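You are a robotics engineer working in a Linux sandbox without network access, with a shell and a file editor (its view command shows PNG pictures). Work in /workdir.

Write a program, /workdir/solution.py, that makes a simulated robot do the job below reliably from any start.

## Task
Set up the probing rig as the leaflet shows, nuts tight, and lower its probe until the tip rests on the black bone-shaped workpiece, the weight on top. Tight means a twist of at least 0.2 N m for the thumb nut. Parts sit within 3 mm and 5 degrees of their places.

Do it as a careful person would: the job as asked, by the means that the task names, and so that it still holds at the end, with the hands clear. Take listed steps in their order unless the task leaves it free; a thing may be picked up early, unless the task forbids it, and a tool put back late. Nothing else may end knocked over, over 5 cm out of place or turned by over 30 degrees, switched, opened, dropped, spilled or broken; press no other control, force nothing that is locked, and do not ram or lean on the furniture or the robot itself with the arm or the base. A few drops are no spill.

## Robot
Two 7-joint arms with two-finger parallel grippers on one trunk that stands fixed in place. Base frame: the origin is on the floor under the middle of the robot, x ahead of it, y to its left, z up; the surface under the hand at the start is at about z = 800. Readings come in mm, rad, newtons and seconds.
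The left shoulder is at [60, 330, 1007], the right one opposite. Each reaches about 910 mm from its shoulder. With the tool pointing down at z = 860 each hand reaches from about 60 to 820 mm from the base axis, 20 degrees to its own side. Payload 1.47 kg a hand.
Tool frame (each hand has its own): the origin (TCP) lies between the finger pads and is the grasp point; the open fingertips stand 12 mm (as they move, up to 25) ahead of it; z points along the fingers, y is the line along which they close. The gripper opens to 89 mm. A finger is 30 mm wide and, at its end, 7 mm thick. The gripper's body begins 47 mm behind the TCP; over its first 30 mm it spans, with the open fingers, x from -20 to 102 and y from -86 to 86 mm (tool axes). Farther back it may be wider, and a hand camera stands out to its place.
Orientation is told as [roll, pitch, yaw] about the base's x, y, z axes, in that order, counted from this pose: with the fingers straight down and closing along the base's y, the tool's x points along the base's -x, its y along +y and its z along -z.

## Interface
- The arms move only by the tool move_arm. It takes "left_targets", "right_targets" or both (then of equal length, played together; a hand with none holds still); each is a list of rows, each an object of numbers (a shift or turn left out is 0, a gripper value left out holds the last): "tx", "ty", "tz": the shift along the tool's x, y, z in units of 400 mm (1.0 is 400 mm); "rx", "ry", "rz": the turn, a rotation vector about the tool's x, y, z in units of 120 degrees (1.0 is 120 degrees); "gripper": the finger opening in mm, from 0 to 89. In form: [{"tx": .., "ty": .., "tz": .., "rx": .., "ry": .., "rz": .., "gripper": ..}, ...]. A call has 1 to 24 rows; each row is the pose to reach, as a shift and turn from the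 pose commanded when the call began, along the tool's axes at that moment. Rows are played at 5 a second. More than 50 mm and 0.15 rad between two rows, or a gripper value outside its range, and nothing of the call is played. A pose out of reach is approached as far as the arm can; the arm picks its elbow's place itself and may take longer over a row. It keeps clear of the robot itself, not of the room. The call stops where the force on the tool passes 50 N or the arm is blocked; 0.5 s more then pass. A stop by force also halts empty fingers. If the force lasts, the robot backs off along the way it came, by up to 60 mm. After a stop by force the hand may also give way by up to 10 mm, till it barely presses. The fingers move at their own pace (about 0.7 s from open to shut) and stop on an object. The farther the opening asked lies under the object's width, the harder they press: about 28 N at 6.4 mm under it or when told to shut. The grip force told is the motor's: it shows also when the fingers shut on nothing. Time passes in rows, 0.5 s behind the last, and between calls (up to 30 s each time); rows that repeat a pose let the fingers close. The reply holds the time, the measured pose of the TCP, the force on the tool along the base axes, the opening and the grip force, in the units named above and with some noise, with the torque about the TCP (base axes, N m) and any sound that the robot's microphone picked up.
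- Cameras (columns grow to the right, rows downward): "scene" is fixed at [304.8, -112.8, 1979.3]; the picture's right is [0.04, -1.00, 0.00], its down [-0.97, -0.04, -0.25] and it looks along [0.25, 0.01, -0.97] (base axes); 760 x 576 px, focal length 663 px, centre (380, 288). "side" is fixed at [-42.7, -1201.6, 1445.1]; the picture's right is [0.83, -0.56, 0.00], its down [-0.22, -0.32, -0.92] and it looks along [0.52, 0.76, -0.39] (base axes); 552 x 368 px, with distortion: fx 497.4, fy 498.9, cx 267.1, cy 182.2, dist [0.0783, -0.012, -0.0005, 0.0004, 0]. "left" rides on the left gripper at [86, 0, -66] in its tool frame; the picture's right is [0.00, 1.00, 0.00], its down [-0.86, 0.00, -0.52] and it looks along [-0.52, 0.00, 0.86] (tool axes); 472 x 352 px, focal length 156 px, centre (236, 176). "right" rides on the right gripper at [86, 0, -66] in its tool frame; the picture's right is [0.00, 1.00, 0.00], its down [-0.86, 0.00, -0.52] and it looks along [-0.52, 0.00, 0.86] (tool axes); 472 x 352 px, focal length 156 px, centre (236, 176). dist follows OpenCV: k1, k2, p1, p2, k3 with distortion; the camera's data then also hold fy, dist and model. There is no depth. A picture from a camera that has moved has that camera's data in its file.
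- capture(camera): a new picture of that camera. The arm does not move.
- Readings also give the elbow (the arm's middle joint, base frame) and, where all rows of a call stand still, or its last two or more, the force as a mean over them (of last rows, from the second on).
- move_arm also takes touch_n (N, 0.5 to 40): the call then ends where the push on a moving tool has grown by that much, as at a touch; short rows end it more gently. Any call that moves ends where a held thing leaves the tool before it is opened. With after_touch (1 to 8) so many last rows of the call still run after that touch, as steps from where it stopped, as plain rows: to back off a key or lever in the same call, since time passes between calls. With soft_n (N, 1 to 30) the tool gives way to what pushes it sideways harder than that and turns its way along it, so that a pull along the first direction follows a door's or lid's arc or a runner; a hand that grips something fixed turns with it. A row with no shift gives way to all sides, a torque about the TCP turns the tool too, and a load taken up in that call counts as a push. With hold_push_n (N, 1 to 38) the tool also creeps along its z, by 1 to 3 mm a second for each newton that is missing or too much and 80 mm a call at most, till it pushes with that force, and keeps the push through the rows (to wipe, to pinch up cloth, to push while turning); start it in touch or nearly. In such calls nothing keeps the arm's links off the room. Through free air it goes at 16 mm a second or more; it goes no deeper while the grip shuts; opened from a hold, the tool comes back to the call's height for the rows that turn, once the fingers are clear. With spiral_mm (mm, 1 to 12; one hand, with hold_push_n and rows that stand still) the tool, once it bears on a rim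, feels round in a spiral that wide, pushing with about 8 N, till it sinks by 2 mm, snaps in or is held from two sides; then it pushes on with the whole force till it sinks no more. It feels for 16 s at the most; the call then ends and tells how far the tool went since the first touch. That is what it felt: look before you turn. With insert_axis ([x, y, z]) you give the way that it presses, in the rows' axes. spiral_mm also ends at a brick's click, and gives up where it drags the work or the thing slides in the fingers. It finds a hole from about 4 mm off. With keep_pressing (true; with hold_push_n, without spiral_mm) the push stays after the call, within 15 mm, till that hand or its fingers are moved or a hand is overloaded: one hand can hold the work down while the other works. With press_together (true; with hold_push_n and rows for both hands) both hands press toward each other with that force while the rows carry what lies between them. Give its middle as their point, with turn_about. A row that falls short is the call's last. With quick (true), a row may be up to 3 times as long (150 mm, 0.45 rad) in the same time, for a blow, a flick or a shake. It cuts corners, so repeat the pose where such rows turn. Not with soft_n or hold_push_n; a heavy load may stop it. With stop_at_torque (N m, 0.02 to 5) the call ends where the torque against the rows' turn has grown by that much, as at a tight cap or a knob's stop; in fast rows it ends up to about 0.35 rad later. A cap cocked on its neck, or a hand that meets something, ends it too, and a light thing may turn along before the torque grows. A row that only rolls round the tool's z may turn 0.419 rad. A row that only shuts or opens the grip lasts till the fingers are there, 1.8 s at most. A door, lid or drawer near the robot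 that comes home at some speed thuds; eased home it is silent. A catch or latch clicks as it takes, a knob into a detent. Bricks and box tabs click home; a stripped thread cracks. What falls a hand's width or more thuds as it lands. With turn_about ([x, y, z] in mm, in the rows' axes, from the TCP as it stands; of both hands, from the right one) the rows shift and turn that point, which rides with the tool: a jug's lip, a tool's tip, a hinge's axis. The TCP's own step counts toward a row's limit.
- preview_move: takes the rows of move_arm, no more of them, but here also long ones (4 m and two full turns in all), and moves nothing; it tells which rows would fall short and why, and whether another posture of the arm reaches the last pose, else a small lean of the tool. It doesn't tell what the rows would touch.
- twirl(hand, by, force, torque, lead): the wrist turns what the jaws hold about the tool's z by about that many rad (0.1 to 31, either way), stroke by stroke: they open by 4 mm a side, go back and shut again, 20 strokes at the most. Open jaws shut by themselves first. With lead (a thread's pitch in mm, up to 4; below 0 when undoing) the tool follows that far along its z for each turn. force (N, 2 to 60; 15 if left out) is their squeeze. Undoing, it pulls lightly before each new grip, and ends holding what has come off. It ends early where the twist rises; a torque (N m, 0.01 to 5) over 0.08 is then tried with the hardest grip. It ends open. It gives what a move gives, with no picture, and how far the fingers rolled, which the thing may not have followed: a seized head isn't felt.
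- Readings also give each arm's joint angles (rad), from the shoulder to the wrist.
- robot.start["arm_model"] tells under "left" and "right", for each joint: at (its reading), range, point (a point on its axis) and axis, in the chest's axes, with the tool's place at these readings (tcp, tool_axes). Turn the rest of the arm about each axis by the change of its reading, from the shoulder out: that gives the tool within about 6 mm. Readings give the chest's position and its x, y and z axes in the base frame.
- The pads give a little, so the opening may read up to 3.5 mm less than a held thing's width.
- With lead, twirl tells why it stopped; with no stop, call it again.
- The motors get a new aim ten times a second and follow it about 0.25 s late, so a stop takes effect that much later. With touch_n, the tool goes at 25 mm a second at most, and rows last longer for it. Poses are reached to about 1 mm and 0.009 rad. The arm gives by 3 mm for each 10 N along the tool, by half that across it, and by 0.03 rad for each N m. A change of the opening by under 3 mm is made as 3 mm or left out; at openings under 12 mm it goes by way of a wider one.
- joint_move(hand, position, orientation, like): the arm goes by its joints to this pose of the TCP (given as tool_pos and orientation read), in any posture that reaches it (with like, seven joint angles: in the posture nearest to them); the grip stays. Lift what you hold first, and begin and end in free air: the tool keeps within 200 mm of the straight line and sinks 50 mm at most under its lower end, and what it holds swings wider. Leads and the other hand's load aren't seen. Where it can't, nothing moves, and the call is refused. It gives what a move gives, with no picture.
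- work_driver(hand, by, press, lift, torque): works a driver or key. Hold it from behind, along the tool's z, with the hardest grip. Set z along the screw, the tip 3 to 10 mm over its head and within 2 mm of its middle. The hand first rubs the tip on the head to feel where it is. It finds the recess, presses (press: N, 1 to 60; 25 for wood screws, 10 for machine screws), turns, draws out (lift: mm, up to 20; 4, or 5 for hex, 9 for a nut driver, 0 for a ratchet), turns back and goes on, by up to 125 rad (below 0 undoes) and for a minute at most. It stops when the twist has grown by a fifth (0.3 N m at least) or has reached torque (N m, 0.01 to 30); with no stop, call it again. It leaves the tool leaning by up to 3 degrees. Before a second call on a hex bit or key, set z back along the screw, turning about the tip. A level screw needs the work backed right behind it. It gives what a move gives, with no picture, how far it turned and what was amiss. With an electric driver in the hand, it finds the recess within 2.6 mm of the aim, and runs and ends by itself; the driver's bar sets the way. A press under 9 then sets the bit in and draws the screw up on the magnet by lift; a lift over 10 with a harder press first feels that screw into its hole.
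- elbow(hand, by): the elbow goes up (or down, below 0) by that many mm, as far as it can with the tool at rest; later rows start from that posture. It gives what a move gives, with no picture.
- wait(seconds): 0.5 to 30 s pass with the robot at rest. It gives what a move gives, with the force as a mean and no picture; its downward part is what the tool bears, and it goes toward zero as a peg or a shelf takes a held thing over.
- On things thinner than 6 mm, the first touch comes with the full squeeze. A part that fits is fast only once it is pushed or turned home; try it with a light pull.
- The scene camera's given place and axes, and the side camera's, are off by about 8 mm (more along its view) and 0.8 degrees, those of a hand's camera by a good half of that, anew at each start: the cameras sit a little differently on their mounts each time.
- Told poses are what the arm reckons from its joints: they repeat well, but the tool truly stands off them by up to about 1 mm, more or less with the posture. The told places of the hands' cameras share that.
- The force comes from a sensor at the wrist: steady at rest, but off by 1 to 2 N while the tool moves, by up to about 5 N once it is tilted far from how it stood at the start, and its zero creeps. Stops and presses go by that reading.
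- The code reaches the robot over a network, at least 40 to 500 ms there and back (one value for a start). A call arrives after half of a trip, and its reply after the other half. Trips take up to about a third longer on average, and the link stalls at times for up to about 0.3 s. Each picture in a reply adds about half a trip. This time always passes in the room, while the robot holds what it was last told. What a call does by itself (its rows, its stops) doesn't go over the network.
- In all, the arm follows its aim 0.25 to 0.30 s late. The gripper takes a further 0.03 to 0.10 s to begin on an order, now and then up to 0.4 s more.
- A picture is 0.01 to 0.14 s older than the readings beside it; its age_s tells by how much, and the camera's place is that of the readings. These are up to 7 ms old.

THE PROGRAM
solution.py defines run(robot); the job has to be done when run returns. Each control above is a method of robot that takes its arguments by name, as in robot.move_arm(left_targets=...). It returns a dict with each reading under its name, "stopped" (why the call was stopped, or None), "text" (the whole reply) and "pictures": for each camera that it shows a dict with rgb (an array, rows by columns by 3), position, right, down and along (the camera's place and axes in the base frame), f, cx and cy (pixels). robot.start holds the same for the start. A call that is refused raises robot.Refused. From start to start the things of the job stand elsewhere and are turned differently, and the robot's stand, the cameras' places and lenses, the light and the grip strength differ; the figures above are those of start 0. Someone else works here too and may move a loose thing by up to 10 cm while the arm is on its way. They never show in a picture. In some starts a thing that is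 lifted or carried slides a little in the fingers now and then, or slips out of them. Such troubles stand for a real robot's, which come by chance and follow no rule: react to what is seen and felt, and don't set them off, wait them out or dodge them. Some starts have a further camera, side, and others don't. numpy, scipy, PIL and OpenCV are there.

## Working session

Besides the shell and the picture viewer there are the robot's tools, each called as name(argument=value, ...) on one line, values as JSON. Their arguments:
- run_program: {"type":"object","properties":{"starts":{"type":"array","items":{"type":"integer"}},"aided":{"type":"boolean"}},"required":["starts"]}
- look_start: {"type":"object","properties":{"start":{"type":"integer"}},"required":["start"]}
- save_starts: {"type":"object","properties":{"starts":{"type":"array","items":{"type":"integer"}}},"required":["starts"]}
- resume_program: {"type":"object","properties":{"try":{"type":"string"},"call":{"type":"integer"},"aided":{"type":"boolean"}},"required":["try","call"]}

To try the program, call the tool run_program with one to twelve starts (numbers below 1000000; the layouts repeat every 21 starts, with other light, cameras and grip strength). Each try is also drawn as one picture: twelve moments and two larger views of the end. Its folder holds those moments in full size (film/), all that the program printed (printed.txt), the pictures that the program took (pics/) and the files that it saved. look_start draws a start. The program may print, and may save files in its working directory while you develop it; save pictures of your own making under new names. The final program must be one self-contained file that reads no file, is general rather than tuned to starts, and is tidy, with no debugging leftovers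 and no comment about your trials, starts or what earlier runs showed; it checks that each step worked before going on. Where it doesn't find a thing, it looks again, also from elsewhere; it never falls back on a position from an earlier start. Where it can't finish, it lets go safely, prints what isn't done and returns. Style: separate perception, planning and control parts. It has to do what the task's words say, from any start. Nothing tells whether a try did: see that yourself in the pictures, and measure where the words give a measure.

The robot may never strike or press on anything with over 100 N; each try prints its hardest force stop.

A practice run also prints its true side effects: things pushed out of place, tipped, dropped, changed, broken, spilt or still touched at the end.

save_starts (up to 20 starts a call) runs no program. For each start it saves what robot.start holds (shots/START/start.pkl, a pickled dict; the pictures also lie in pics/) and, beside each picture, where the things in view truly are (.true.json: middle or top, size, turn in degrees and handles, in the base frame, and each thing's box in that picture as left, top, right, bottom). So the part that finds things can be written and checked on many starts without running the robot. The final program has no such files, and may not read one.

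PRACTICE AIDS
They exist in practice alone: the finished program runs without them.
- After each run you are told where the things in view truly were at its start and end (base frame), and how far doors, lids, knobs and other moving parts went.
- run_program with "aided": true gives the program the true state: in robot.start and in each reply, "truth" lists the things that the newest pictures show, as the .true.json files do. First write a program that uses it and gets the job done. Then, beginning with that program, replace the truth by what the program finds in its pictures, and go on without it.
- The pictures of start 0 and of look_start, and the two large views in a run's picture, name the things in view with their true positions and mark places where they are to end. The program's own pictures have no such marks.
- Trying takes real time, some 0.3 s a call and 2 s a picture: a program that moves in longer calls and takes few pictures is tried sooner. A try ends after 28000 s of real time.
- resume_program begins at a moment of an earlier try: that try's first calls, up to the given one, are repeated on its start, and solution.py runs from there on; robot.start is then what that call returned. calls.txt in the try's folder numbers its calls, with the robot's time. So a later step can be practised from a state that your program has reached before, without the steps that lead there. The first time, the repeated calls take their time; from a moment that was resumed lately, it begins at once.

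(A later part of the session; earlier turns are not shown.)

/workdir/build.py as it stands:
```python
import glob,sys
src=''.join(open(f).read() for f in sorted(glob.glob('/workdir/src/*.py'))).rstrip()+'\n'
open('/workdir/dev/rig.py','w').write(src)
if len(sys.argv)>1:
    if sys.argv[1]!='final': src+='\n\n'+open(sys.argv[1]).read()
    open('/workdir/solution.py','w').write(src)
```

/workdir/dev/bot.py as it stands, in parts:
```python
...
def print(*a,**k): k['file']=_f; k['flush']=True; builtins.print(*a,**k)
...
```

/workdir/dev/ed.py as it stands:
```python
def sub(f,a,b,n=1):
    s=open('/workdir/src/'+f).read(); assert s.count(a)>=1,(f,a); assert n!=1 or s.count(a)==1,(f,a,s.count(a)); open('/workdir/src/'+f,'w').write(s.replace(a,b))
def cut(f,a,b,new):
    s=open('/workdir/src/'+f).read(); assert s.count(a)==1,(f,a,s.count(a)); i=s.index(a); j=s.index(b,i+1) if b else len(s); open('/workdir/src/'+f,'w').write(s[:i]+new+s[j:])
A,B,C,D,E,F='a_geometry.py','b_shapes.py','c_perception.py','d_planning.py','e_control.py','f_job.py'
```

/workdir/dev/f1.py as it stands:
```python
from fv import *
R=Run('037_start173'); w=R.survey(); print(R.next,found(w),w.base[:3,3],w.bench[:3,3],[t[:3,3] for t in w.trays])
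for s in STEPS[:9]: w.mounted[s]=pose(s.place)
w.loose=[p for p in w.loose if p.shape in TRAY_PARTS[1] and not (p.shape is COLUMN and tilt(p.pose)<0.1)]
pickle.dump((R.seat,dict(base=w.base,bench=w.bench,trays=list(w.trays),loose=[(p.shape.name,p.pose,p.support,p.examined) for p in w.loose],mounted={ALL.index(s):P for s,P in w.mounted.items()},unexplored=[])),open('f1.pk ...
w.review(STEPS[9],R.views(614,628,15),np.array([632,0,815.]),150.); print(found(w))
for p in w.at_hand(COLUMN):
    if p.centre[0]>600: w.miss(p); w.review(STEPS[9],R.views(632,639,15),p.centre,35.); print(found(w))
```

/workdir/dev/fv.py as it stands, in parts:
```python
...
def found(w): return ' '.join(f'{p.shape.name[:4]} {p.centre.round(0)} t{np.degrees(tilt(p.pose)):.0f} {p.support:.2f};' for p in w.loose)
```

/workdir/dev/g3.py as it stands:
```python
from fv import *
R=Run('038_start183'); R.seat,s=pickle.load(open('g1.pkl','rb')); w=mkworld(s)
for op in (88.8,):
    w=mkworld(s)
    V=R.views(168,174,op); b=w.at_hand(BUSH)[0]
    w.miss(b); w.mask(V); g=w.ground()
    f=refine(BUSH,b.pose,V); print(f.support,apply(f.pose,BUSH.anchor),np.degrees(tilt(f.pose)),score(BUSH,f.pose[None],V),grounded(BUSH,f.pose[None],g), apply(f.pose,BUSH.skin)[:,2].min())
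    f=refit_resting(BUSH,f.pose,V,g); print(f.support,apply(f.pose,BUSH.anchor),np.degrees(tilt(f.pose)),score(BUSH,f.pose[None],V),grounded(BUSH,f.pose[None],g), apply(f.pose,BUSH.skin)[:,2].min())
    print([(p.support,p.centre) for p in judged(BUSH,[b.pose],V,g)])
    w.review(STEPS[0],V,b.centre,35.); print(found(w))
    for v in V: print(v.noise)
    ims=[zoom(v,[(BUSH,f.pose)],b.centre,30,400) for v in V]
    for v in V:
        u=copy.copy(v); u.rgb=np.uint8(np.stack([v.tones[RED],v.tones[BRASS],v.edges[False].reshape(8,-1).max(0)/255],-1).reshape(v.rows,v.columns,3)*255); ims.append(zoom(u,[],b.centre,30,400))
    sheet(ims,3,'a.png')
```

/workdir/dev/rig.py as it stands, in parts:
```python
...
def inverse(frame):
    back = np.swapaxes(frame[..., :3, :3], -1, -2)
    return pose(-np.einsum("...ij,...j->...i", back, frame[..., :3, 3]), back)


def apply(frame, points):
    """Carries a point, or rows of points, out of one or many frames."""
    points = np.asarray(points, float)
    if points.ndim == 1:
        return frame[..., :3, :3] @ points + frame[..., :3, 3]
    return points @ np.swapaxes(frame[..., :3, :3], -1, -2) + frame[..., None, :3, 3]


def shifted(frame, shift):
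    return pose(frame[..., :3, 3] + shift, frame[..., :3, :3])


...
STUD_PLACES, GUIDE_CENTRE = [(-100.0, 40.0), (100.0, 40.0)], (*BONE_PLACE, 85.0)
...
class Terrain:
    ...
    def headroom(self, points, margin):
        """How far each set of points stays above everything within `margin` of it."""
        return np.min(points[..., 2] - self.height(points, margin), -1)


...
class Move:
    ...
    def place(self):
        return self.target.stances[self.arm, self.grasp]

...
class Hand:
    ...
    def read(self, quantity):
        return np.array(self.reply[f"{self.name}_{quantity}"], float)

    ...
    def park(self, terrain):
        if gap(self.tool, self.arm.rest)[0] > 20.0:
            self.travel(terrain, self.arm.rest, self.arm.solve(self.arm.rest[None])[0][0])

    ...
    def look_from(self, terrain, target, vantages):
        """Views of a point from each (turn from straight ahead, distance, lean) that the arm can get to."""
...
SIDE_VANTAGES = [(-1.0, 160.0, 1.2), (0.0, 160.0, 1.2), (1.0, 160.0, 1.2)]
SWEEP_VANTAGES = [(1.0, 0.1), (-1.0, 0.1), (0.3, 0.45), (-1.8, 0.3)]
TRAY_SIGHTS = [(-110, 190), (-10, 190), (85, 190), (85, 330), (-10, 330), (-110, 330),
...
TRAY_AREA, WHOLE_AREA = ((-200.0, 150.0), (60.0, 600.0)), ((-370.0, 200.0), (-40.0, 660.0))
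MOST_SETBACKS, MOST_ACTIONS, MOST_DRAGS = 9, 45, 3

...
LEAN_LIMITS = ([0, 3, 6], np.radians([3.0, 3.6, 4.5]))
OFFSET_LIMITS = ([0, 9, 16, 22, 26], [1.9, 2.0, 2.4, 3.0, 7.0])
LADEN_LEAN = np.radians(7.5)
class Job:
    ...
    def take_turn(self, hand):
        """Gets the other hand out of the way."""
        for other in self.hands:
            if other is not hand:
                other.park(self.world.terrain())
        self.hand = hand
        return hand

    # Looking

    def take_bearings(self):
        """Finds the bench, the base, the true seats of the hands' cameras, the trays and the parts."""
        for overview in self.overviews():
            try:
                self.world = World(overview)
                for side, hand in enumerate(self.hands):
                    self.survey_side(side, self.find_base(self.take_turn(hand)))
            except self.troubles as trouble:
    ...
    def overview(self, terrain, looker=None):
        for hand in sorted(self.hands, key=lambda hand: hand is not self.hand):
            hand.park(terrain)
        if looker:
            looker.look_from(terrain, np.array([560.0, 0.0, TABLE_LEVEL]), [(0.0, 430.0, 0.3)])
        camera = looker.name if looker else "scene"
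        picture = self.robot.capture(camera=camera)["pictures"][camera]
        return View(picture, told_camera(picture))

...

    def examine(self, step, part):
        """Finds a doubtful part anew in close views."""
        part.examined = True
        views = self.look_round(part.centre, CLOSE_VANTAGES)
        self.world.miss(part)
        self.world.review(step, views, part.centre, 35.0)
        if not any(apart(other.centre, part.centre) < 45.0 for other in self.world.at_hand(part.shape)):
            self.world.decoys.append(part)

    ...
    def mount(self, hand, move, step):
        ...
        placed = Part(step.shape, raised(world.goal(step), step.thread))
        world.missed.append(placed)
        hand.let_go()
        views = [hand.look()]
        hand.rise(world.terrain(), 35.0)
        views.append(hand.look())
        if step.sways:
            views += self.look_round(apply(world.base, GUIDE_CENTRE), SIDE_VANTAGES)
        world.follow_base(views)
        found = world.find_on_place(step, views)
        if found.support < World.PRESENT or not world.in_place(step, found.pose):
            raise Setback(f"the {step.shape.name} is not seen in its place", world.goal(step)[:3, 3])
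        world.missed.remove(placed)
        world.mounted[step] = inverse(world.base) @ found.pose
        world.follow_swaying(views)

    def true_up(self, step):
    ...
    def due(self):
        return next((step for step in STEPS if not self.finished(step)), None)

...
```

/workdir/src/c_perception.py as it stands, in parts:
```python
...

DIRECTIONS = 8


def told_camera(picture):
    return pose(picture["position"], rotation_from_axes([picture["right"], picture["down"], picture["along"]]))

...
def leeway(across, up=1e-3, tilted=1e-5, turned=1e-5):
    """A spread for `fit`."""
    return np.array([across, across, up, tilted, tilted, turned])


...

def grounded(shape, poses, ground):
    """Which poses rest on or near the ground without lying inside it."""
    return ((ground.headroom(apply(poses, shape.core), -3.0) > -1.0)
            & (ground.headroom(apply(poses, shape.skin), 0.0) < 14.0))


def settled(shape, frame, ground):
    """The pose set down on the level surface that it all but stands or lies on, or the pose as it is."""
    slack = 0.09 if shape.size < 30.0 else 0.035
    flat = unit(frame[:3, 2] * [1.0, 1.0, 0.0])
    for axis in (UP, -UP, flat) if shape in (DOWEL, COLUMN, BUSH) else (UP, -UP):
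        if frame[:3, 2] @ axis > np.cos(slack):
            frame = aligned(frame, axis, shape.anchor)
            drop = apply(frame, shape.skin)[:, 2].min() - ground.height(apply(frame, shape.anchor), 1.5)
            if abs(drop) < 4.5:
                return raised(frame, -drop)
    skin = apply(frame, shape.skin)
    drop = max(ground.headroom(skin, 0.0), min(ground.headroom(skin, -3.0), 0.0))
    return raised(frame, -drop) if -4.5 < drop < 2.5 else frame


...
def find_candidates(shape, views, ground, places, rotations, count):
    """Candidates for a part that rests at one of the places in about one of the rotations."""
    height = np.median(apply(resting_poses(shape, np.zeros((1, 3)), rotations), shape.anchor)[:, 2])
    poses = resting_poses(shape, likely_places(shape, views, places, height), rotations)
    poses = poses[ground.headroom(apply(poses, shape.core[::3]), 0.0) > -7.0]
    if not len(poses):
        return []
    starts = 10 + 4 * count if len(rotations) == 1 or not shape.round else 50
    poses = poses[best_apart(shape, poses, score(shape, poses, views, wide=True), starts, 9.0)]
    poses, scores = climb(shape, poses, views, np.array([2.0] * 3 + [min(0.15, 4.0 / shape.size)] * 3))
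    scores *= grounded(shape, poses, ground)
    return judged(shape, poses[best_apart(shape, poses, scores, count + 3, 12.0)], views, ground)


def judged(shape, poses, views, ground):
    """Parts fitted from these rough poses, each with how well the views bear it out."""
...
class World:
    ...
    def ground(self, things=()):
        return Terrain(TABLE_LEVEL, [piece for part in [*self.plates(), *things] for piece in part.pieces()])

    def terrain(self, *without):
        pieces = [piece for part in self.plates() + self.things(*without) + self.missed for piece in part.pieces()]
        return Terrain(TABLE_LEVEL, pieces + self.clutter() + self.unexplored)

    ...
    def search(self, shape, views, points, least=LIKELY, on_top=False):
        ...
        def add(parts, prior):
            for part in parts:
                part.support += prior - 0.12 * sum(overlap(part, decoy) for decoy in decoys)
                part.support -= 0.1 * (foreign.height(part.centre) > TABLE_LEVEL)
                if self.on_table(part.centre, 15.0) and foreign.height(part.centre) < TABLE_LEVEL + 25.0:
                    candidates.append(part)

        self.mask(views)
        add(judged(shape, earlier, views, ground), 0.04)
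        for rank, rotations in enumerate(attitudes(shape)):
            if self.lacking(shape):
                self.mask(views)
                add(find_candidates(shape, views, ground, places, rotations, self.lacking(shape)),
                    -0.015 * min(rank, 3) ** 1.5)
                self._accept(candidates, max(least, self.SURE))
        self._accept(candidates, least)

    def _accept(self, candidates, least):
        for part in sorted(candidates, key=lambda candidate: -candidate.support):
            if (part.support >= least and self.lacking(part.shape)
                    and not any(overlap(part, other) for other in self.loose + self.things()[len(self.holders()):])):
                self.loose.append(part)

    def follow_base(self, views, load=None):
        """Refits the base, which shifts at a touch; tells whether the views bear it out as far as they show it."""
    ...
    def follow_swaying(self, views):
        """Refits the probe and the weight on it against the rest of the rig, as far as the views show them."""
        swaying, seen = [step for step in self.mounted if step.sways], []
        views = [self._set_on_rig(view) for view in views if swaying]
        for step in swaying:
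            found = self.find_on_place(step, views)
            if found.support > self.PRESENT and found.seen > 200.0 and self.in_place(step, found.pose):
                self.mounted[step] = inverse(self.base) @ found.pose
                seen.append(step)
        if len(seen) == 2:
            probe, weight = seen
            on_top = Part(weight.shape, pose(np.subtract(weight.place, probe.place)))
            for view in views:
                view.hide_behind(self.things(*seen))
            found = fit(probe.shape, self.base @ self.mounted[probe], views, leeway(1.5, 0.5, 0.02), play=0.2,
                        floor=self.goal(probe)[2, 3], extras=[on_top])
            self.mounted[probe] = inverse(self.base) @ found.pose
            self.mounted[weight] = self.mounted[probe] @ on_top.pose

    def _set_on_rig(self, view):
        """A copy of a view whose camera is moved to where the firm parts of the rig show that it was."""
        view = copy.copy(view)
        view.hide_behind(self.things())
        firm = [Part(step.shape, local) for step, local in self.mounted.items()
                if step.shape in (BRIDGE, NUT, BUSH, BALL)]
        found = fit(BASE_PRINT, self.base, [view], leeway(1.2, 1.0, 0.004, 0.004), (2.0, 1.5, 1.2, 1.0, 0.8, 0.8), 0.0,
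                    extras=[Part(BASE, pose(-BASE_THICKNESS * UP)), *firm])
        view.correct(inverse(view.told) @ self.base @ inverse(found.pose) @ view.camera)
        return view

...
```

```bash
cd /workdir && PYTHONPATH=dev python3 - <<'X'
from ed import *
sub(C,'''def grounded(shape, poses, ground):
    """Which poses rest on or near the ground without lying inside it."""
    return ((ground.headroom(apply(poses, shape.core), -3.0) > -1.0)
''','''def grounded(shape, poses, ground, sunk=1.0):
    """Which poses rest on or near the ground, with the shape's core no deeper inside it than `sunk`."""
    return ((ground.headroom(apply(poses, shape.core), -3.0) > -sunk)
''')
sub(C,"            if abs(drop) < 4.5:\n","            if -10.0 < drop < 4.5:\n")
sub(C,"if -4.5 < drop < 2.5 else frame","if -10.0 < drop < 2.5 else frame")
sub(C,"    scores *= grounded(shape, poses, ground)\n    return judged","    scores *= grounded(shape, poses, ground, 5.0)\n    return judged")
sub(C,"        add(judged(shape, earlier, views, ground), 0.04)\n","        unmoved = judged(shape, earlier, views, ground)\n        add(unmoved, 0.04)\n")
sub(C,"        self._accept(candidates, least)\n","        self._accept(candidates, least)\n        self._accept([part for part in candidates if part in unmoved], least - 0.05)\n")
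sub(C,"leeway(1.2, 1.0, 0.004, 0.004)","leeway(1.2, 1.0, 0.001, 0.001)")
sub(C,"            self.mounted[probe] = inverse(self.base) @ found.pose\n","            self.mounted[probe] = inverse(self.base) @ shifted(found.pose, -SIDE_VIEW_BIAS)\n")
sub(C,"DIRECTIONS = 8\n","DIRECTIONS = 8\n\n# Seen from the side, the probe's head appears this far beside its true place.\nSIDE_VIEW_BIAS = np.array([0.45, 0.0, 0.0])\n")
sub(F,"MOST_DRAGS = 9, 45, 3","MOST_DRAGS = 15, 70, 3")
sub(F,"SWEEP_VANTAGES = [","GAUGING_VANTAGES = [(-1.3, 160.0, 1.2), (-0.5, 160.0, 1.2), (0.5, 160.0, 1.2), (1.3, 160.0, 1.2)]\nSWEEP_VANTAGES = [")
sub(F,'''    def examine(self, step, part):
''','''    def gauge_lean(self, views):
        """Finds how the swaying parts stand; if all then seems done, both hands take a second look from all round."""
        world = self.world
        world.follow_swaying(views)
        if not self.due():
            spot = apply(world.base, GUIDE_CENTRE)
            for hand in self.by_turn():
                views = views + self.take_turn(hand).look_from(world.terrain(), spot, GAUGING_VANTAGES)
            world.follow_base(views)
            world.follow_swaying(views)

    def examine(self, step, part):
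''')
sub(F,'''    # Looking
''','''    def by_turn(self):
        """Both hands, the one that is at work first."""
        return sorted(self.hands, key=lambda hand: hand is not self.hand)

    # Looking
''')
sub(F,"        for hand in sorted(self.hands, key=lambda hand: hand is not self.hand):\n            hand.park(terrain)","        for hand in self.by_turn():\n            hand.park(terrain)")
sub(F,"            for hand in sorted(self.hands, key=lambda hand: hand is not self.hand):\n                hand.park(self.world","            for hand in self.by_turn():\n                hand.park(self.world")
sub(F,"        world.mounted[step] = inverse(world.base) @ found.pose\n        world.follow_swaying(views)\n","        world.mounted[step] = inverse(world.base) @ found.pose\n        self.gauge_lean(views)\n")
sub(F,"        world.follow_base(views)\n        world.follow_swaying(views)\n\n    def tighten","        world.follow_base(views)\n        self.gauge_lean(views)\n\n    def tighten")
sub(F,"[1.9, 2.0, 2.4, 3.0, 7.0]","[2.1, 2.2, 2.5, 3.0, 7.0]")
X
python3 build.py && cd dev && python3 g9.py && python3 g3.py && python3 f1.py
```

```text
178 true [-1.9  0.2] 1.9 est [-2.9 -1.1] 3.1 err [-1.  -1.2] az [-50, 74, 87] d [148, 122, 122] h [49, 29, 29]
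179 true [-0.4 -1.1] 1.1 est [-0.3 -0.4] 0.5 err [0.  0.7] az [-91, -79, 22] d [124, 125, 123] h [29, 28, 28]
180 true [-2.7 -0.9] 2.8 est [-1.6 -0.5] 1.7 err [1.1 0.4] az [-43, 80, 93] d [159, 130, 131] h [56, 36, 37]
181 true [1.  0.5] 1.1 est [0.9 0.2] 0.9 err [-0.1 -0.3] az [-85, -72, 50] d [116, 116, 145] h [27, 27, 47]
182 true [-1.8 -0.6] 1.9 est [-2.3 -1. ] 2.5 err [-0.5 -0.3] az [-81, -24, 33] d [171, 126, 150] h [92, 26, 46]
183 true [-2.6 -1.8] 3.1 est [-2.  -1.3] 2.4 err [0.6 0.5] az [-49, 74, 86] d [150, 122, 122] h [45, 26, 25]
184 true [-3.1 -0.2] 3.1 est [-2.7 -0.4] 2.7 err [ 0.4 -0.2] az [-32, 25, 83] d [149, 120, 176] h [50, 30, 70]
185 true [-1.   1.9] 2.2 est [-1.2  1.8] 2.1 err [-0.2 -0.2] az [-87, -29, 27] d [127, 140, 115] h [62, 40, 20]
186 true [-2.6  0.3] 2.6 est [-3.2 -0.1] 3.2 err [-0.6 -0.3] az [-27, 32, 90] d [127, 114, 116] h [35, 54, 54]
187 true [ 0.4 -1.4] 1.5 est [ 0.2 -1.6] 1.7 err [-0.1 -0.2] az [-89, 12, 25] d [164, 120, 120] h [91, 26, 26]
188 true [-2.6 -0.9] 2.8 est [-2.4 -1.1] 2.6 err [ 0.2 -0.1] az [-84, -27, 31] d [180, 122, 148] h [72, 32, 52]
[-0.02 -0.13] [0.56 0.48]
0.7117196286119988 [ 531.22 -322.37  807.14] 57.40985443198664 [0.6] [False] 793.6785154443409
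0.5504966972996516 [ 531.95 -322.21  813.34] 58.491656916084935 [0.51] [ True] 800.0
[(0.545049997614745, array([ 532.01, -322.2 ,  813.32]))]
bone [760. 442. 819.] t0 0.73; bowe [728. 236. 819.] t0 0.70; roun [642. 271. 819.] t0 0.75; datu [642. 384. 834.] t0 0.60; dowe [669. 181. 827.] t0 0.61; dowe [636. 334. 827.] t0 0.60; dowe [594. 343. 827.] t0 0.60; dowe [590. 394. 827.] t0 0.59; dowe [575. 433. 827.] t0 0.56; prob [ 681. -169.  827.] t91 0.48; brid [ 734. -286.  822.] t0 0.69; weig [ 557. -230.  813.] t0 0.61; thum [ 629. -439.  808.] t0 0.58; thum [ 564. -136.  808.] t0 0.48; colu [ 688. -260.  842.] t0 0.52; colu [ 633. -265.  842.] t0 0.51; guid [ 532. -322.  813.] t59 0.59;
0.49783554673194885
0.48552829027175903
0.49720117449760437
(149, 'right') bone [631. 429. 819.] t0 0.72; bowe [638. 278. 819.] t0 0.71; roun [568. 432. 819.] t0 0.75; datu [477. 561. 811.] t91 0.45; dowe [445. 451. 821.] t0 0.72; dowe [459. 329. 827.] t0 0.67; dowe [464. 297. 827.] t0 0.64; dowe [516. 330. 827.] t0 0.64; dowe [517. 207. 818.] t49 0.50; prob [ 588. -271.  827.] t90 0.45; brid [ 640. -280.  821.] t0 0.67; weig [ 440. -372.  811.] t10 0.62; guid [ 445. -296.  813.] t0 0.64; thum [ 535. -134.  814.] t0 0.58; thum [ 529. -194.  814.] t0 0.50; colu [ 535. -313.  842.] t0 0.56; colu [ 422. -159.  811.] t90 0.47; [535.69  73.18 818.  ] [560.71  63.88 800.  ] [array([561.35, 364.54, 800.  ]), array([ 562.2 , -259.31,  800.  ])]
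prob [ 588. -271.  827.] t90 0.45; brid [ 640. -280.  821.] t0 0.67; weig [ 440. -372.  811.] t10 0.62; guid [ 445. -296.  813.] t0 0.64; thum [ 535. -134.  814.] t0 0.58; thum [ 529. -194.  814.] t0 0.50; colu [ 422. -159.  811.] t90 0.47; colu [647. -85. 811.] t90 0.45;
prob [ 588. -271.  827.] t90 0.45; brid [ 640. -280.  821.] t0 0.67; weig [ 440. -372.  811.] t10 0.62; guid [ 445. -296.  813.] t0 0.64; thum [ 535. -134.  814.] t0 0.58; thum [ 529. -194.  814.] t0 0.50; colu [ 422. -159.  811.] t90 0.47; colu [648. -84. 811.] t90 0.41;
```

```bash
cd /workdir/dev && time python3 g6.py 1
```

```text
168 bone t5 dz-0.6 0.78/0.76; prob t91 dz-1.8 0.64/0.61; thum t6 dz0.1 0.75/0.63
169 bone t8 dz-0.8 0.73/0.72; datu t1 dz-7.8 0.57/0.48; dowe t2 dz-1.6 0.51/0.45; dowe t94 dz-2.4 0.61/0.58; dowe t1 dz-7.4 0.40/0.39; prob t96 dz-2.1 0.63/0.60; weig t7 dz-2.9 0.83/0.72; thum t25 dz-0.6 0.76/0.67; colu t86 dz-4.7 0.10/0.08
170 bowe t11 dz-0.9 0.73/0.71; prob t90 dz-1.5 0.54/0.52
171 bone t9 dz-1.1 0.76/0.75; weig t13 dz-6.3 0.09/0.02
172 dowe t90 dz0.1 0.66/0.61; prob t78 dz-0.4 0.62/0.57; thum t15 dz3.7 0.13/0.03; colu t90 dz-1.2 0.60/0.52; colu t91 dz-2.5 0.37/0.40
173 datu t92 dz-4.1 0.57/0.48; dowe t49 dz0.1 0.58/0.53; prob t90 dz-1.3 0.48/0.48; weig t6 dz-2.7 0.75/0.70; thum t6 dz-3.9 0.84/0.65; colu t89 dz-5.7 0.53/0.49
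174 datu t92 dz-3.8 0.57/0.46; dowe t88 dz-4.6 0.50/0.49; prob t91 dz-2.4 0.67/0.63; weig t9 dz-1.9 0.86/0.74; guid t60 dz-3.5 0.74/0.65; colu t90 dz-0.5 0.71/0.64
175 bone t6 dz-0.5 0.78/0.76; datu t90 dz-4.3 0.52/0.40; prob t90 dz-1.8 0.62/0.60; weig t8 dz-10.6 0.14/0.00
176 dowe t93 dz-6.5 0.51/0.47; prob t90 dz-0.9 0.59/0.56; colu t90 dz-1.2 0.52/0.48
177 bone t12 dz-0.7 0.73/0.72; prob t100 dz-4.0 0.61/0.58; weig t8 dz-2.6 0.82/0.71; thum t27 dz-1.0 0.78/0.70; thum t34 dz-1.9 0.75/0.68
178 datu t1 dz-2.2 0.64/0.59; dowe t94 dz-5.4 0.56/0.53; prob t90 dz-1.3 0.63/0.57; colu t90 dz-0.7 0.57/0.53
179 prob t90 dz-0.6 0.71/0.66; thum t2 dz-2.7 0.83/0.62
180 roun t9 dz-1.4 0.79/0.74; prob t91 dz-1.9 0.72/0.67
181 weig t8 dz-2.5 0.78/0.68
182 datu t60 dz-1.7 0.65/0.56; dowe t61 dz-3.4 0.54/0.47; prob t90 dz-0.7 0.61/0.60; thum t43 dz-2.1 0.78/0.74; colu t90 dz-1.1 0.65/0.62
183 prob t90 dz-1.4 0.60/0.56; guid t57 dz-6.3 0.71/0.55; thum t6 dz-1.0 0.75/0.64; colu t0 dz-1.1 0.68/0.65
184 prob t90 dz-1.5 0.64/0.58; guid t89 dz-3.1 0.79/0.62; thum t52 dz-0.2 0.73/0.65
185 bone t7 dz-16.5 0.77/0.74; roun t12 dz-1.1 0.83/0.76; prob t90 dz-1.1 0.59/0.56; weig t8 dz-0.7 0.86/0.79
186 prob t90 dz-0.4 0.60/0.58; weig t10 dz-1.5 0.80/0.73; guid t91 dz-19.3 0.72/0.56
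187 bone t8 dz-0.6 0.76/0.73; prob t90 dz-0.5 0.62/0.58
188 brid t33 dz-0.9 0.59/0.55; weig t8 dz-2.4 0.75/0.66
bone-shaped workpiece 7 -0.7 5.5 -16.5
bowed workpiece 1 -0.9 0.0 -0.9
bridge 1 -0.9 0.0 -0.9
column 9 -1.2 1.8 -5.7
datum ball 6 -4.0 1.9 -7.8
dowel 9 -3.4 2.6 -7.4
guide bush 4 -4.9 6.6 -19.3
probe 18 -1.4 0.9 -4.0
round workpiece 2 -1.3 0.2 -1.4
thumb nut 10 -1.0 1.9 -3.9
weight 10 -2.6 2.8 -10.6
real	0m22.625s
user	0m22.706s
sys	0m0.467s
```

```bash
cd /workdir/runs && tail -30 038_start183/calls.txt | cut -c1-150; for d in 037_* 038_*; do python3 - $d <<'X'
import sys
L=open(sys.argv[1]+'/calls.txt').read().strip().split('\n')
T=[(float(l.split()[1]),l.split()[2]) for l in L]
n=0;i=0
while i<len(T)-5:
    d=[T[i+k+1][0]-T[i+k][0] for k in range(4)]
    if all(5.0<x<6.6 for x in d) and all('move_arm' in T[i+k][1] for k in range(1,4)) and i>len(T)*.4: n+=1; i+=5
    else: i+=1
print(sys.argv[1],len(T),T[-1][0],n)
X
done
```

```text
4812 8215.4 s joint_move
4813 8216.7 s wait
4814 8217.0 s capture
4815 8218.6 s move_arm
4816 8219.9 s move_arm
4817 8221.5 s move_arm
4818 8222.8 s move_arm
4819 8228.5 s move_arm
4820 8234.3 s move_arm
4821 8239.9 s move_arm
4822 8245.6 s move_arm
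4823 8247.2 s move_arm
4824 8248.5 s move_arm
4825 8250.0 s move_arm
4826 8251.2 s joint_move
4827 8253.5 s joint_move
4828 8255.7 s joint_move
4829 8257.0 s joint_move
4830 8258.3 s wait
4831 8258.6 s capture
4832 8261.2 s joint_move
4833 8265.1 s joint_move
4834 8268.2 s joint_move
4835 8270.0 s joint_move
4836 8271.2 s wait
4837 8271.6 s capture
4838 8273.1 s joint_move
4839 8274.4 s wait
4840 8274.8 s capture
4841 8278.6 s joint_move
037_start168 816 1405.5 0
037_start169 1324 2121.3 0
037_start170 1168 1966.0 0
037_start171 1122 2132.4 0
037_start172 948 1438.5 0
037_start173 3299 6071.1 0
037_start174 1160 1973.4 0
037_start175 1040 1698.3 0
037_start176 1110 2315.6 0
037_start177 1003 1578.0 0
038_start178 1407 2535.0 0
038_start179 881 1481.7 0
038_start180 898 1593.9 0
038_start181 941 1574.6 0
038_start182 1213 2455.6 0
038_start183 4841 8278.6 0
038_start184 1206 2474.2 0
038_start185 986 1636.2 0
038_start186 1338 2239.8 0
038_start187 976 1693.6 0
038_start188 1885 3346.7 0
```

```bash
cd /workdir/runs && for d in 037_* 038_*; do python3 - $d <<'X'
import sys
L=open(sys.argv[1]+'/calls.txt').read().strip().split('\n')
T=[(float(l.split()[1]),l.split()[3]) for l in L]
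n=0;i=0
while i<len(T)-5:
    d=[T[i+k+1][0]-T[i+k][0] for k in range(4)]
    if all(5.2<x<6.6 for x in d) and all('move_arm' in T[i+k][1] for k in range(0,5)) and i>len(T)*.4: n+=1; i+=5
    else: i+=1
print(sys.argv[1][-3:],n,end='; ')
X
done
```

```text
168 1; 169 5; 170 8; 171 7; 172 1; 173 7; 174 5; 175 4; 176 6; 177 2; 178 15; 179 2; 180 3; 181 3; 182 6; 183 1; 184 9; 185 3; 186 12; 187 5; 188 4; 
```

```bash
cd /workdir && PYTHONPATH=dev python3 - <<'X'
from ed import *
sub(F,"[2.1, 2.2, 2.5, 3.0, 7.0]","[2.1, 2.3, 2.6, 3.0, 7.0]")
X
python3 build.py final && python3 -m pyflakes solution.py 2>/dev/null; awk 'length>120' solution.py; python3 -c "import solution" && diff dev/solution_037.py solution.py; cp solution.py dev/solution_039.py
```

```text
586a587,589
> # Seen from the side, the probe's head appears this far beside its true place.
> SIDE_VIEW_BIAS = np.array([0.45, 0.0, 0.0])
> 
933,935c936,938
< def grounded(shape, poses, ground):
<     """Which poses rest on or near the ground without lying inside it."""
<     return ((ground.headroom(apply(poses, shape.core), -3.0) > -1.0)
---
> def grounded(shape, poses, ground, sunk=1.0):
>     """Which poses rest on or near the ground, with the shape's core no deeper inside it than `sunk`."""
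>     return ((ground.headroom(apply(poses, shape.core), -3.0) > -sunk)
947c950
<             if abs(drop) < 4.5:
---
>             if -10.0 < drop < 4.5:
951c954
<     return raised(frame, -drop) if -4.5 < drop < 2.5 else frame
---
>     return raised(frame, -drop) if -10.0 < drop < 2.5 else frame
1000c1003
<     scores *= grounded(shape, poses, ground)
---
>     scores *= grounded(shape, poses, ground, 5.0)
1198c1201,1202
<         add(judged(shape, earlier, views, ground), 0.04)
---
>         unmoved = judged(shape, earlier, views, ground)
>         add(unmoved, 0.04)
1205a1210
>         self._accept([part for part in candidates if part in unmoved], least - 0.05)
1355c1360
<             self.mounted[probe] = inverse(self.base) @ found.pose
---
>             self.mounted[probe] = inverse(self.base) @ shifted(found.pose, -SIDE_VIEW_BIAS)
1364c1369
<         found = fit(BASE_PRINT, self.base, [view], leeway(1.2, 1.0, 0.004, 0.004), (2.0, 1.5, 1.2, 1.0, 0.8, 0.8), 0.0,
---
>         found = fit(BASE_PRINT, self.base, [view], leeway(1.2, 1.0, 0.001, 0.001), (2.0, 1.5, 1.2, 1.0, 0.8, 0.8), 0.0,
2429a2435
> GAUGING_VANTAGES = [(-1.3, 160.0, 1.2), (-0.5, 160.0, 1.2), (0.5, 160.0, 1.2), (1.3, 160.0, 1.2)]
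2436c2442
< MOST_SETBACKS, MOST_ACTIONS, MOST_DRAGS = 9, 45, 3
---
> MOST_SETBACKS, MOST_ACTIONS, MOST_DRAGS = 15, 70, 3
2440c2446
< OFFSET_LIMITS = ([0, 9, 16, 22, 26], [1.9, 2.0, 2.4, 3.0, 7.0])
---
> OFFSET_LIMITS = ([0, 9, 16, 22, 26], [2.1, 2.3, 2.6, 3.0, 7.0])
2463a2470,2473
>     def by_turn(self):
>         """Both hands, the one that is at work first."""
>         return sorted(self.hands, key=lambda hand: hand is not self.hand)
> 
2491c2501
<         for hand in sorted(self.hands, key=lambda hand: hand is not self.hand):
---
>         for hand in self.by_turn():
2550a2561,2571
>     def gauge_lean(self, views):
>         """Finds how the swaying parts stand; if all then seems done, both hands take a second look from all round."""
>         world = self.world
>         world.follow_swaying(views)
>         if not self.due():
>             spot = apply(world.base, GUIDE_CENTRE)
>             for hand in self.by_turn():
>                 views = views + self.take_turn(hand).look_from(world.terrain(), spot, GAUGING_VANTAGES)
>             world.follow_base(views)
>             world.follow_swaying(views)
> 
2712c2733
<         world.follow_swaying(views)
---
>         self.gauge_lean(views)
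2754c2775
<         world.follow_swaying(views)
---
>         self.gauge_lean(views)
2887c2908
<             for hand in sorted(self.hands, key=lambda hand: hand is not self.hand):
---
>             for hand in self.by_turn():
```

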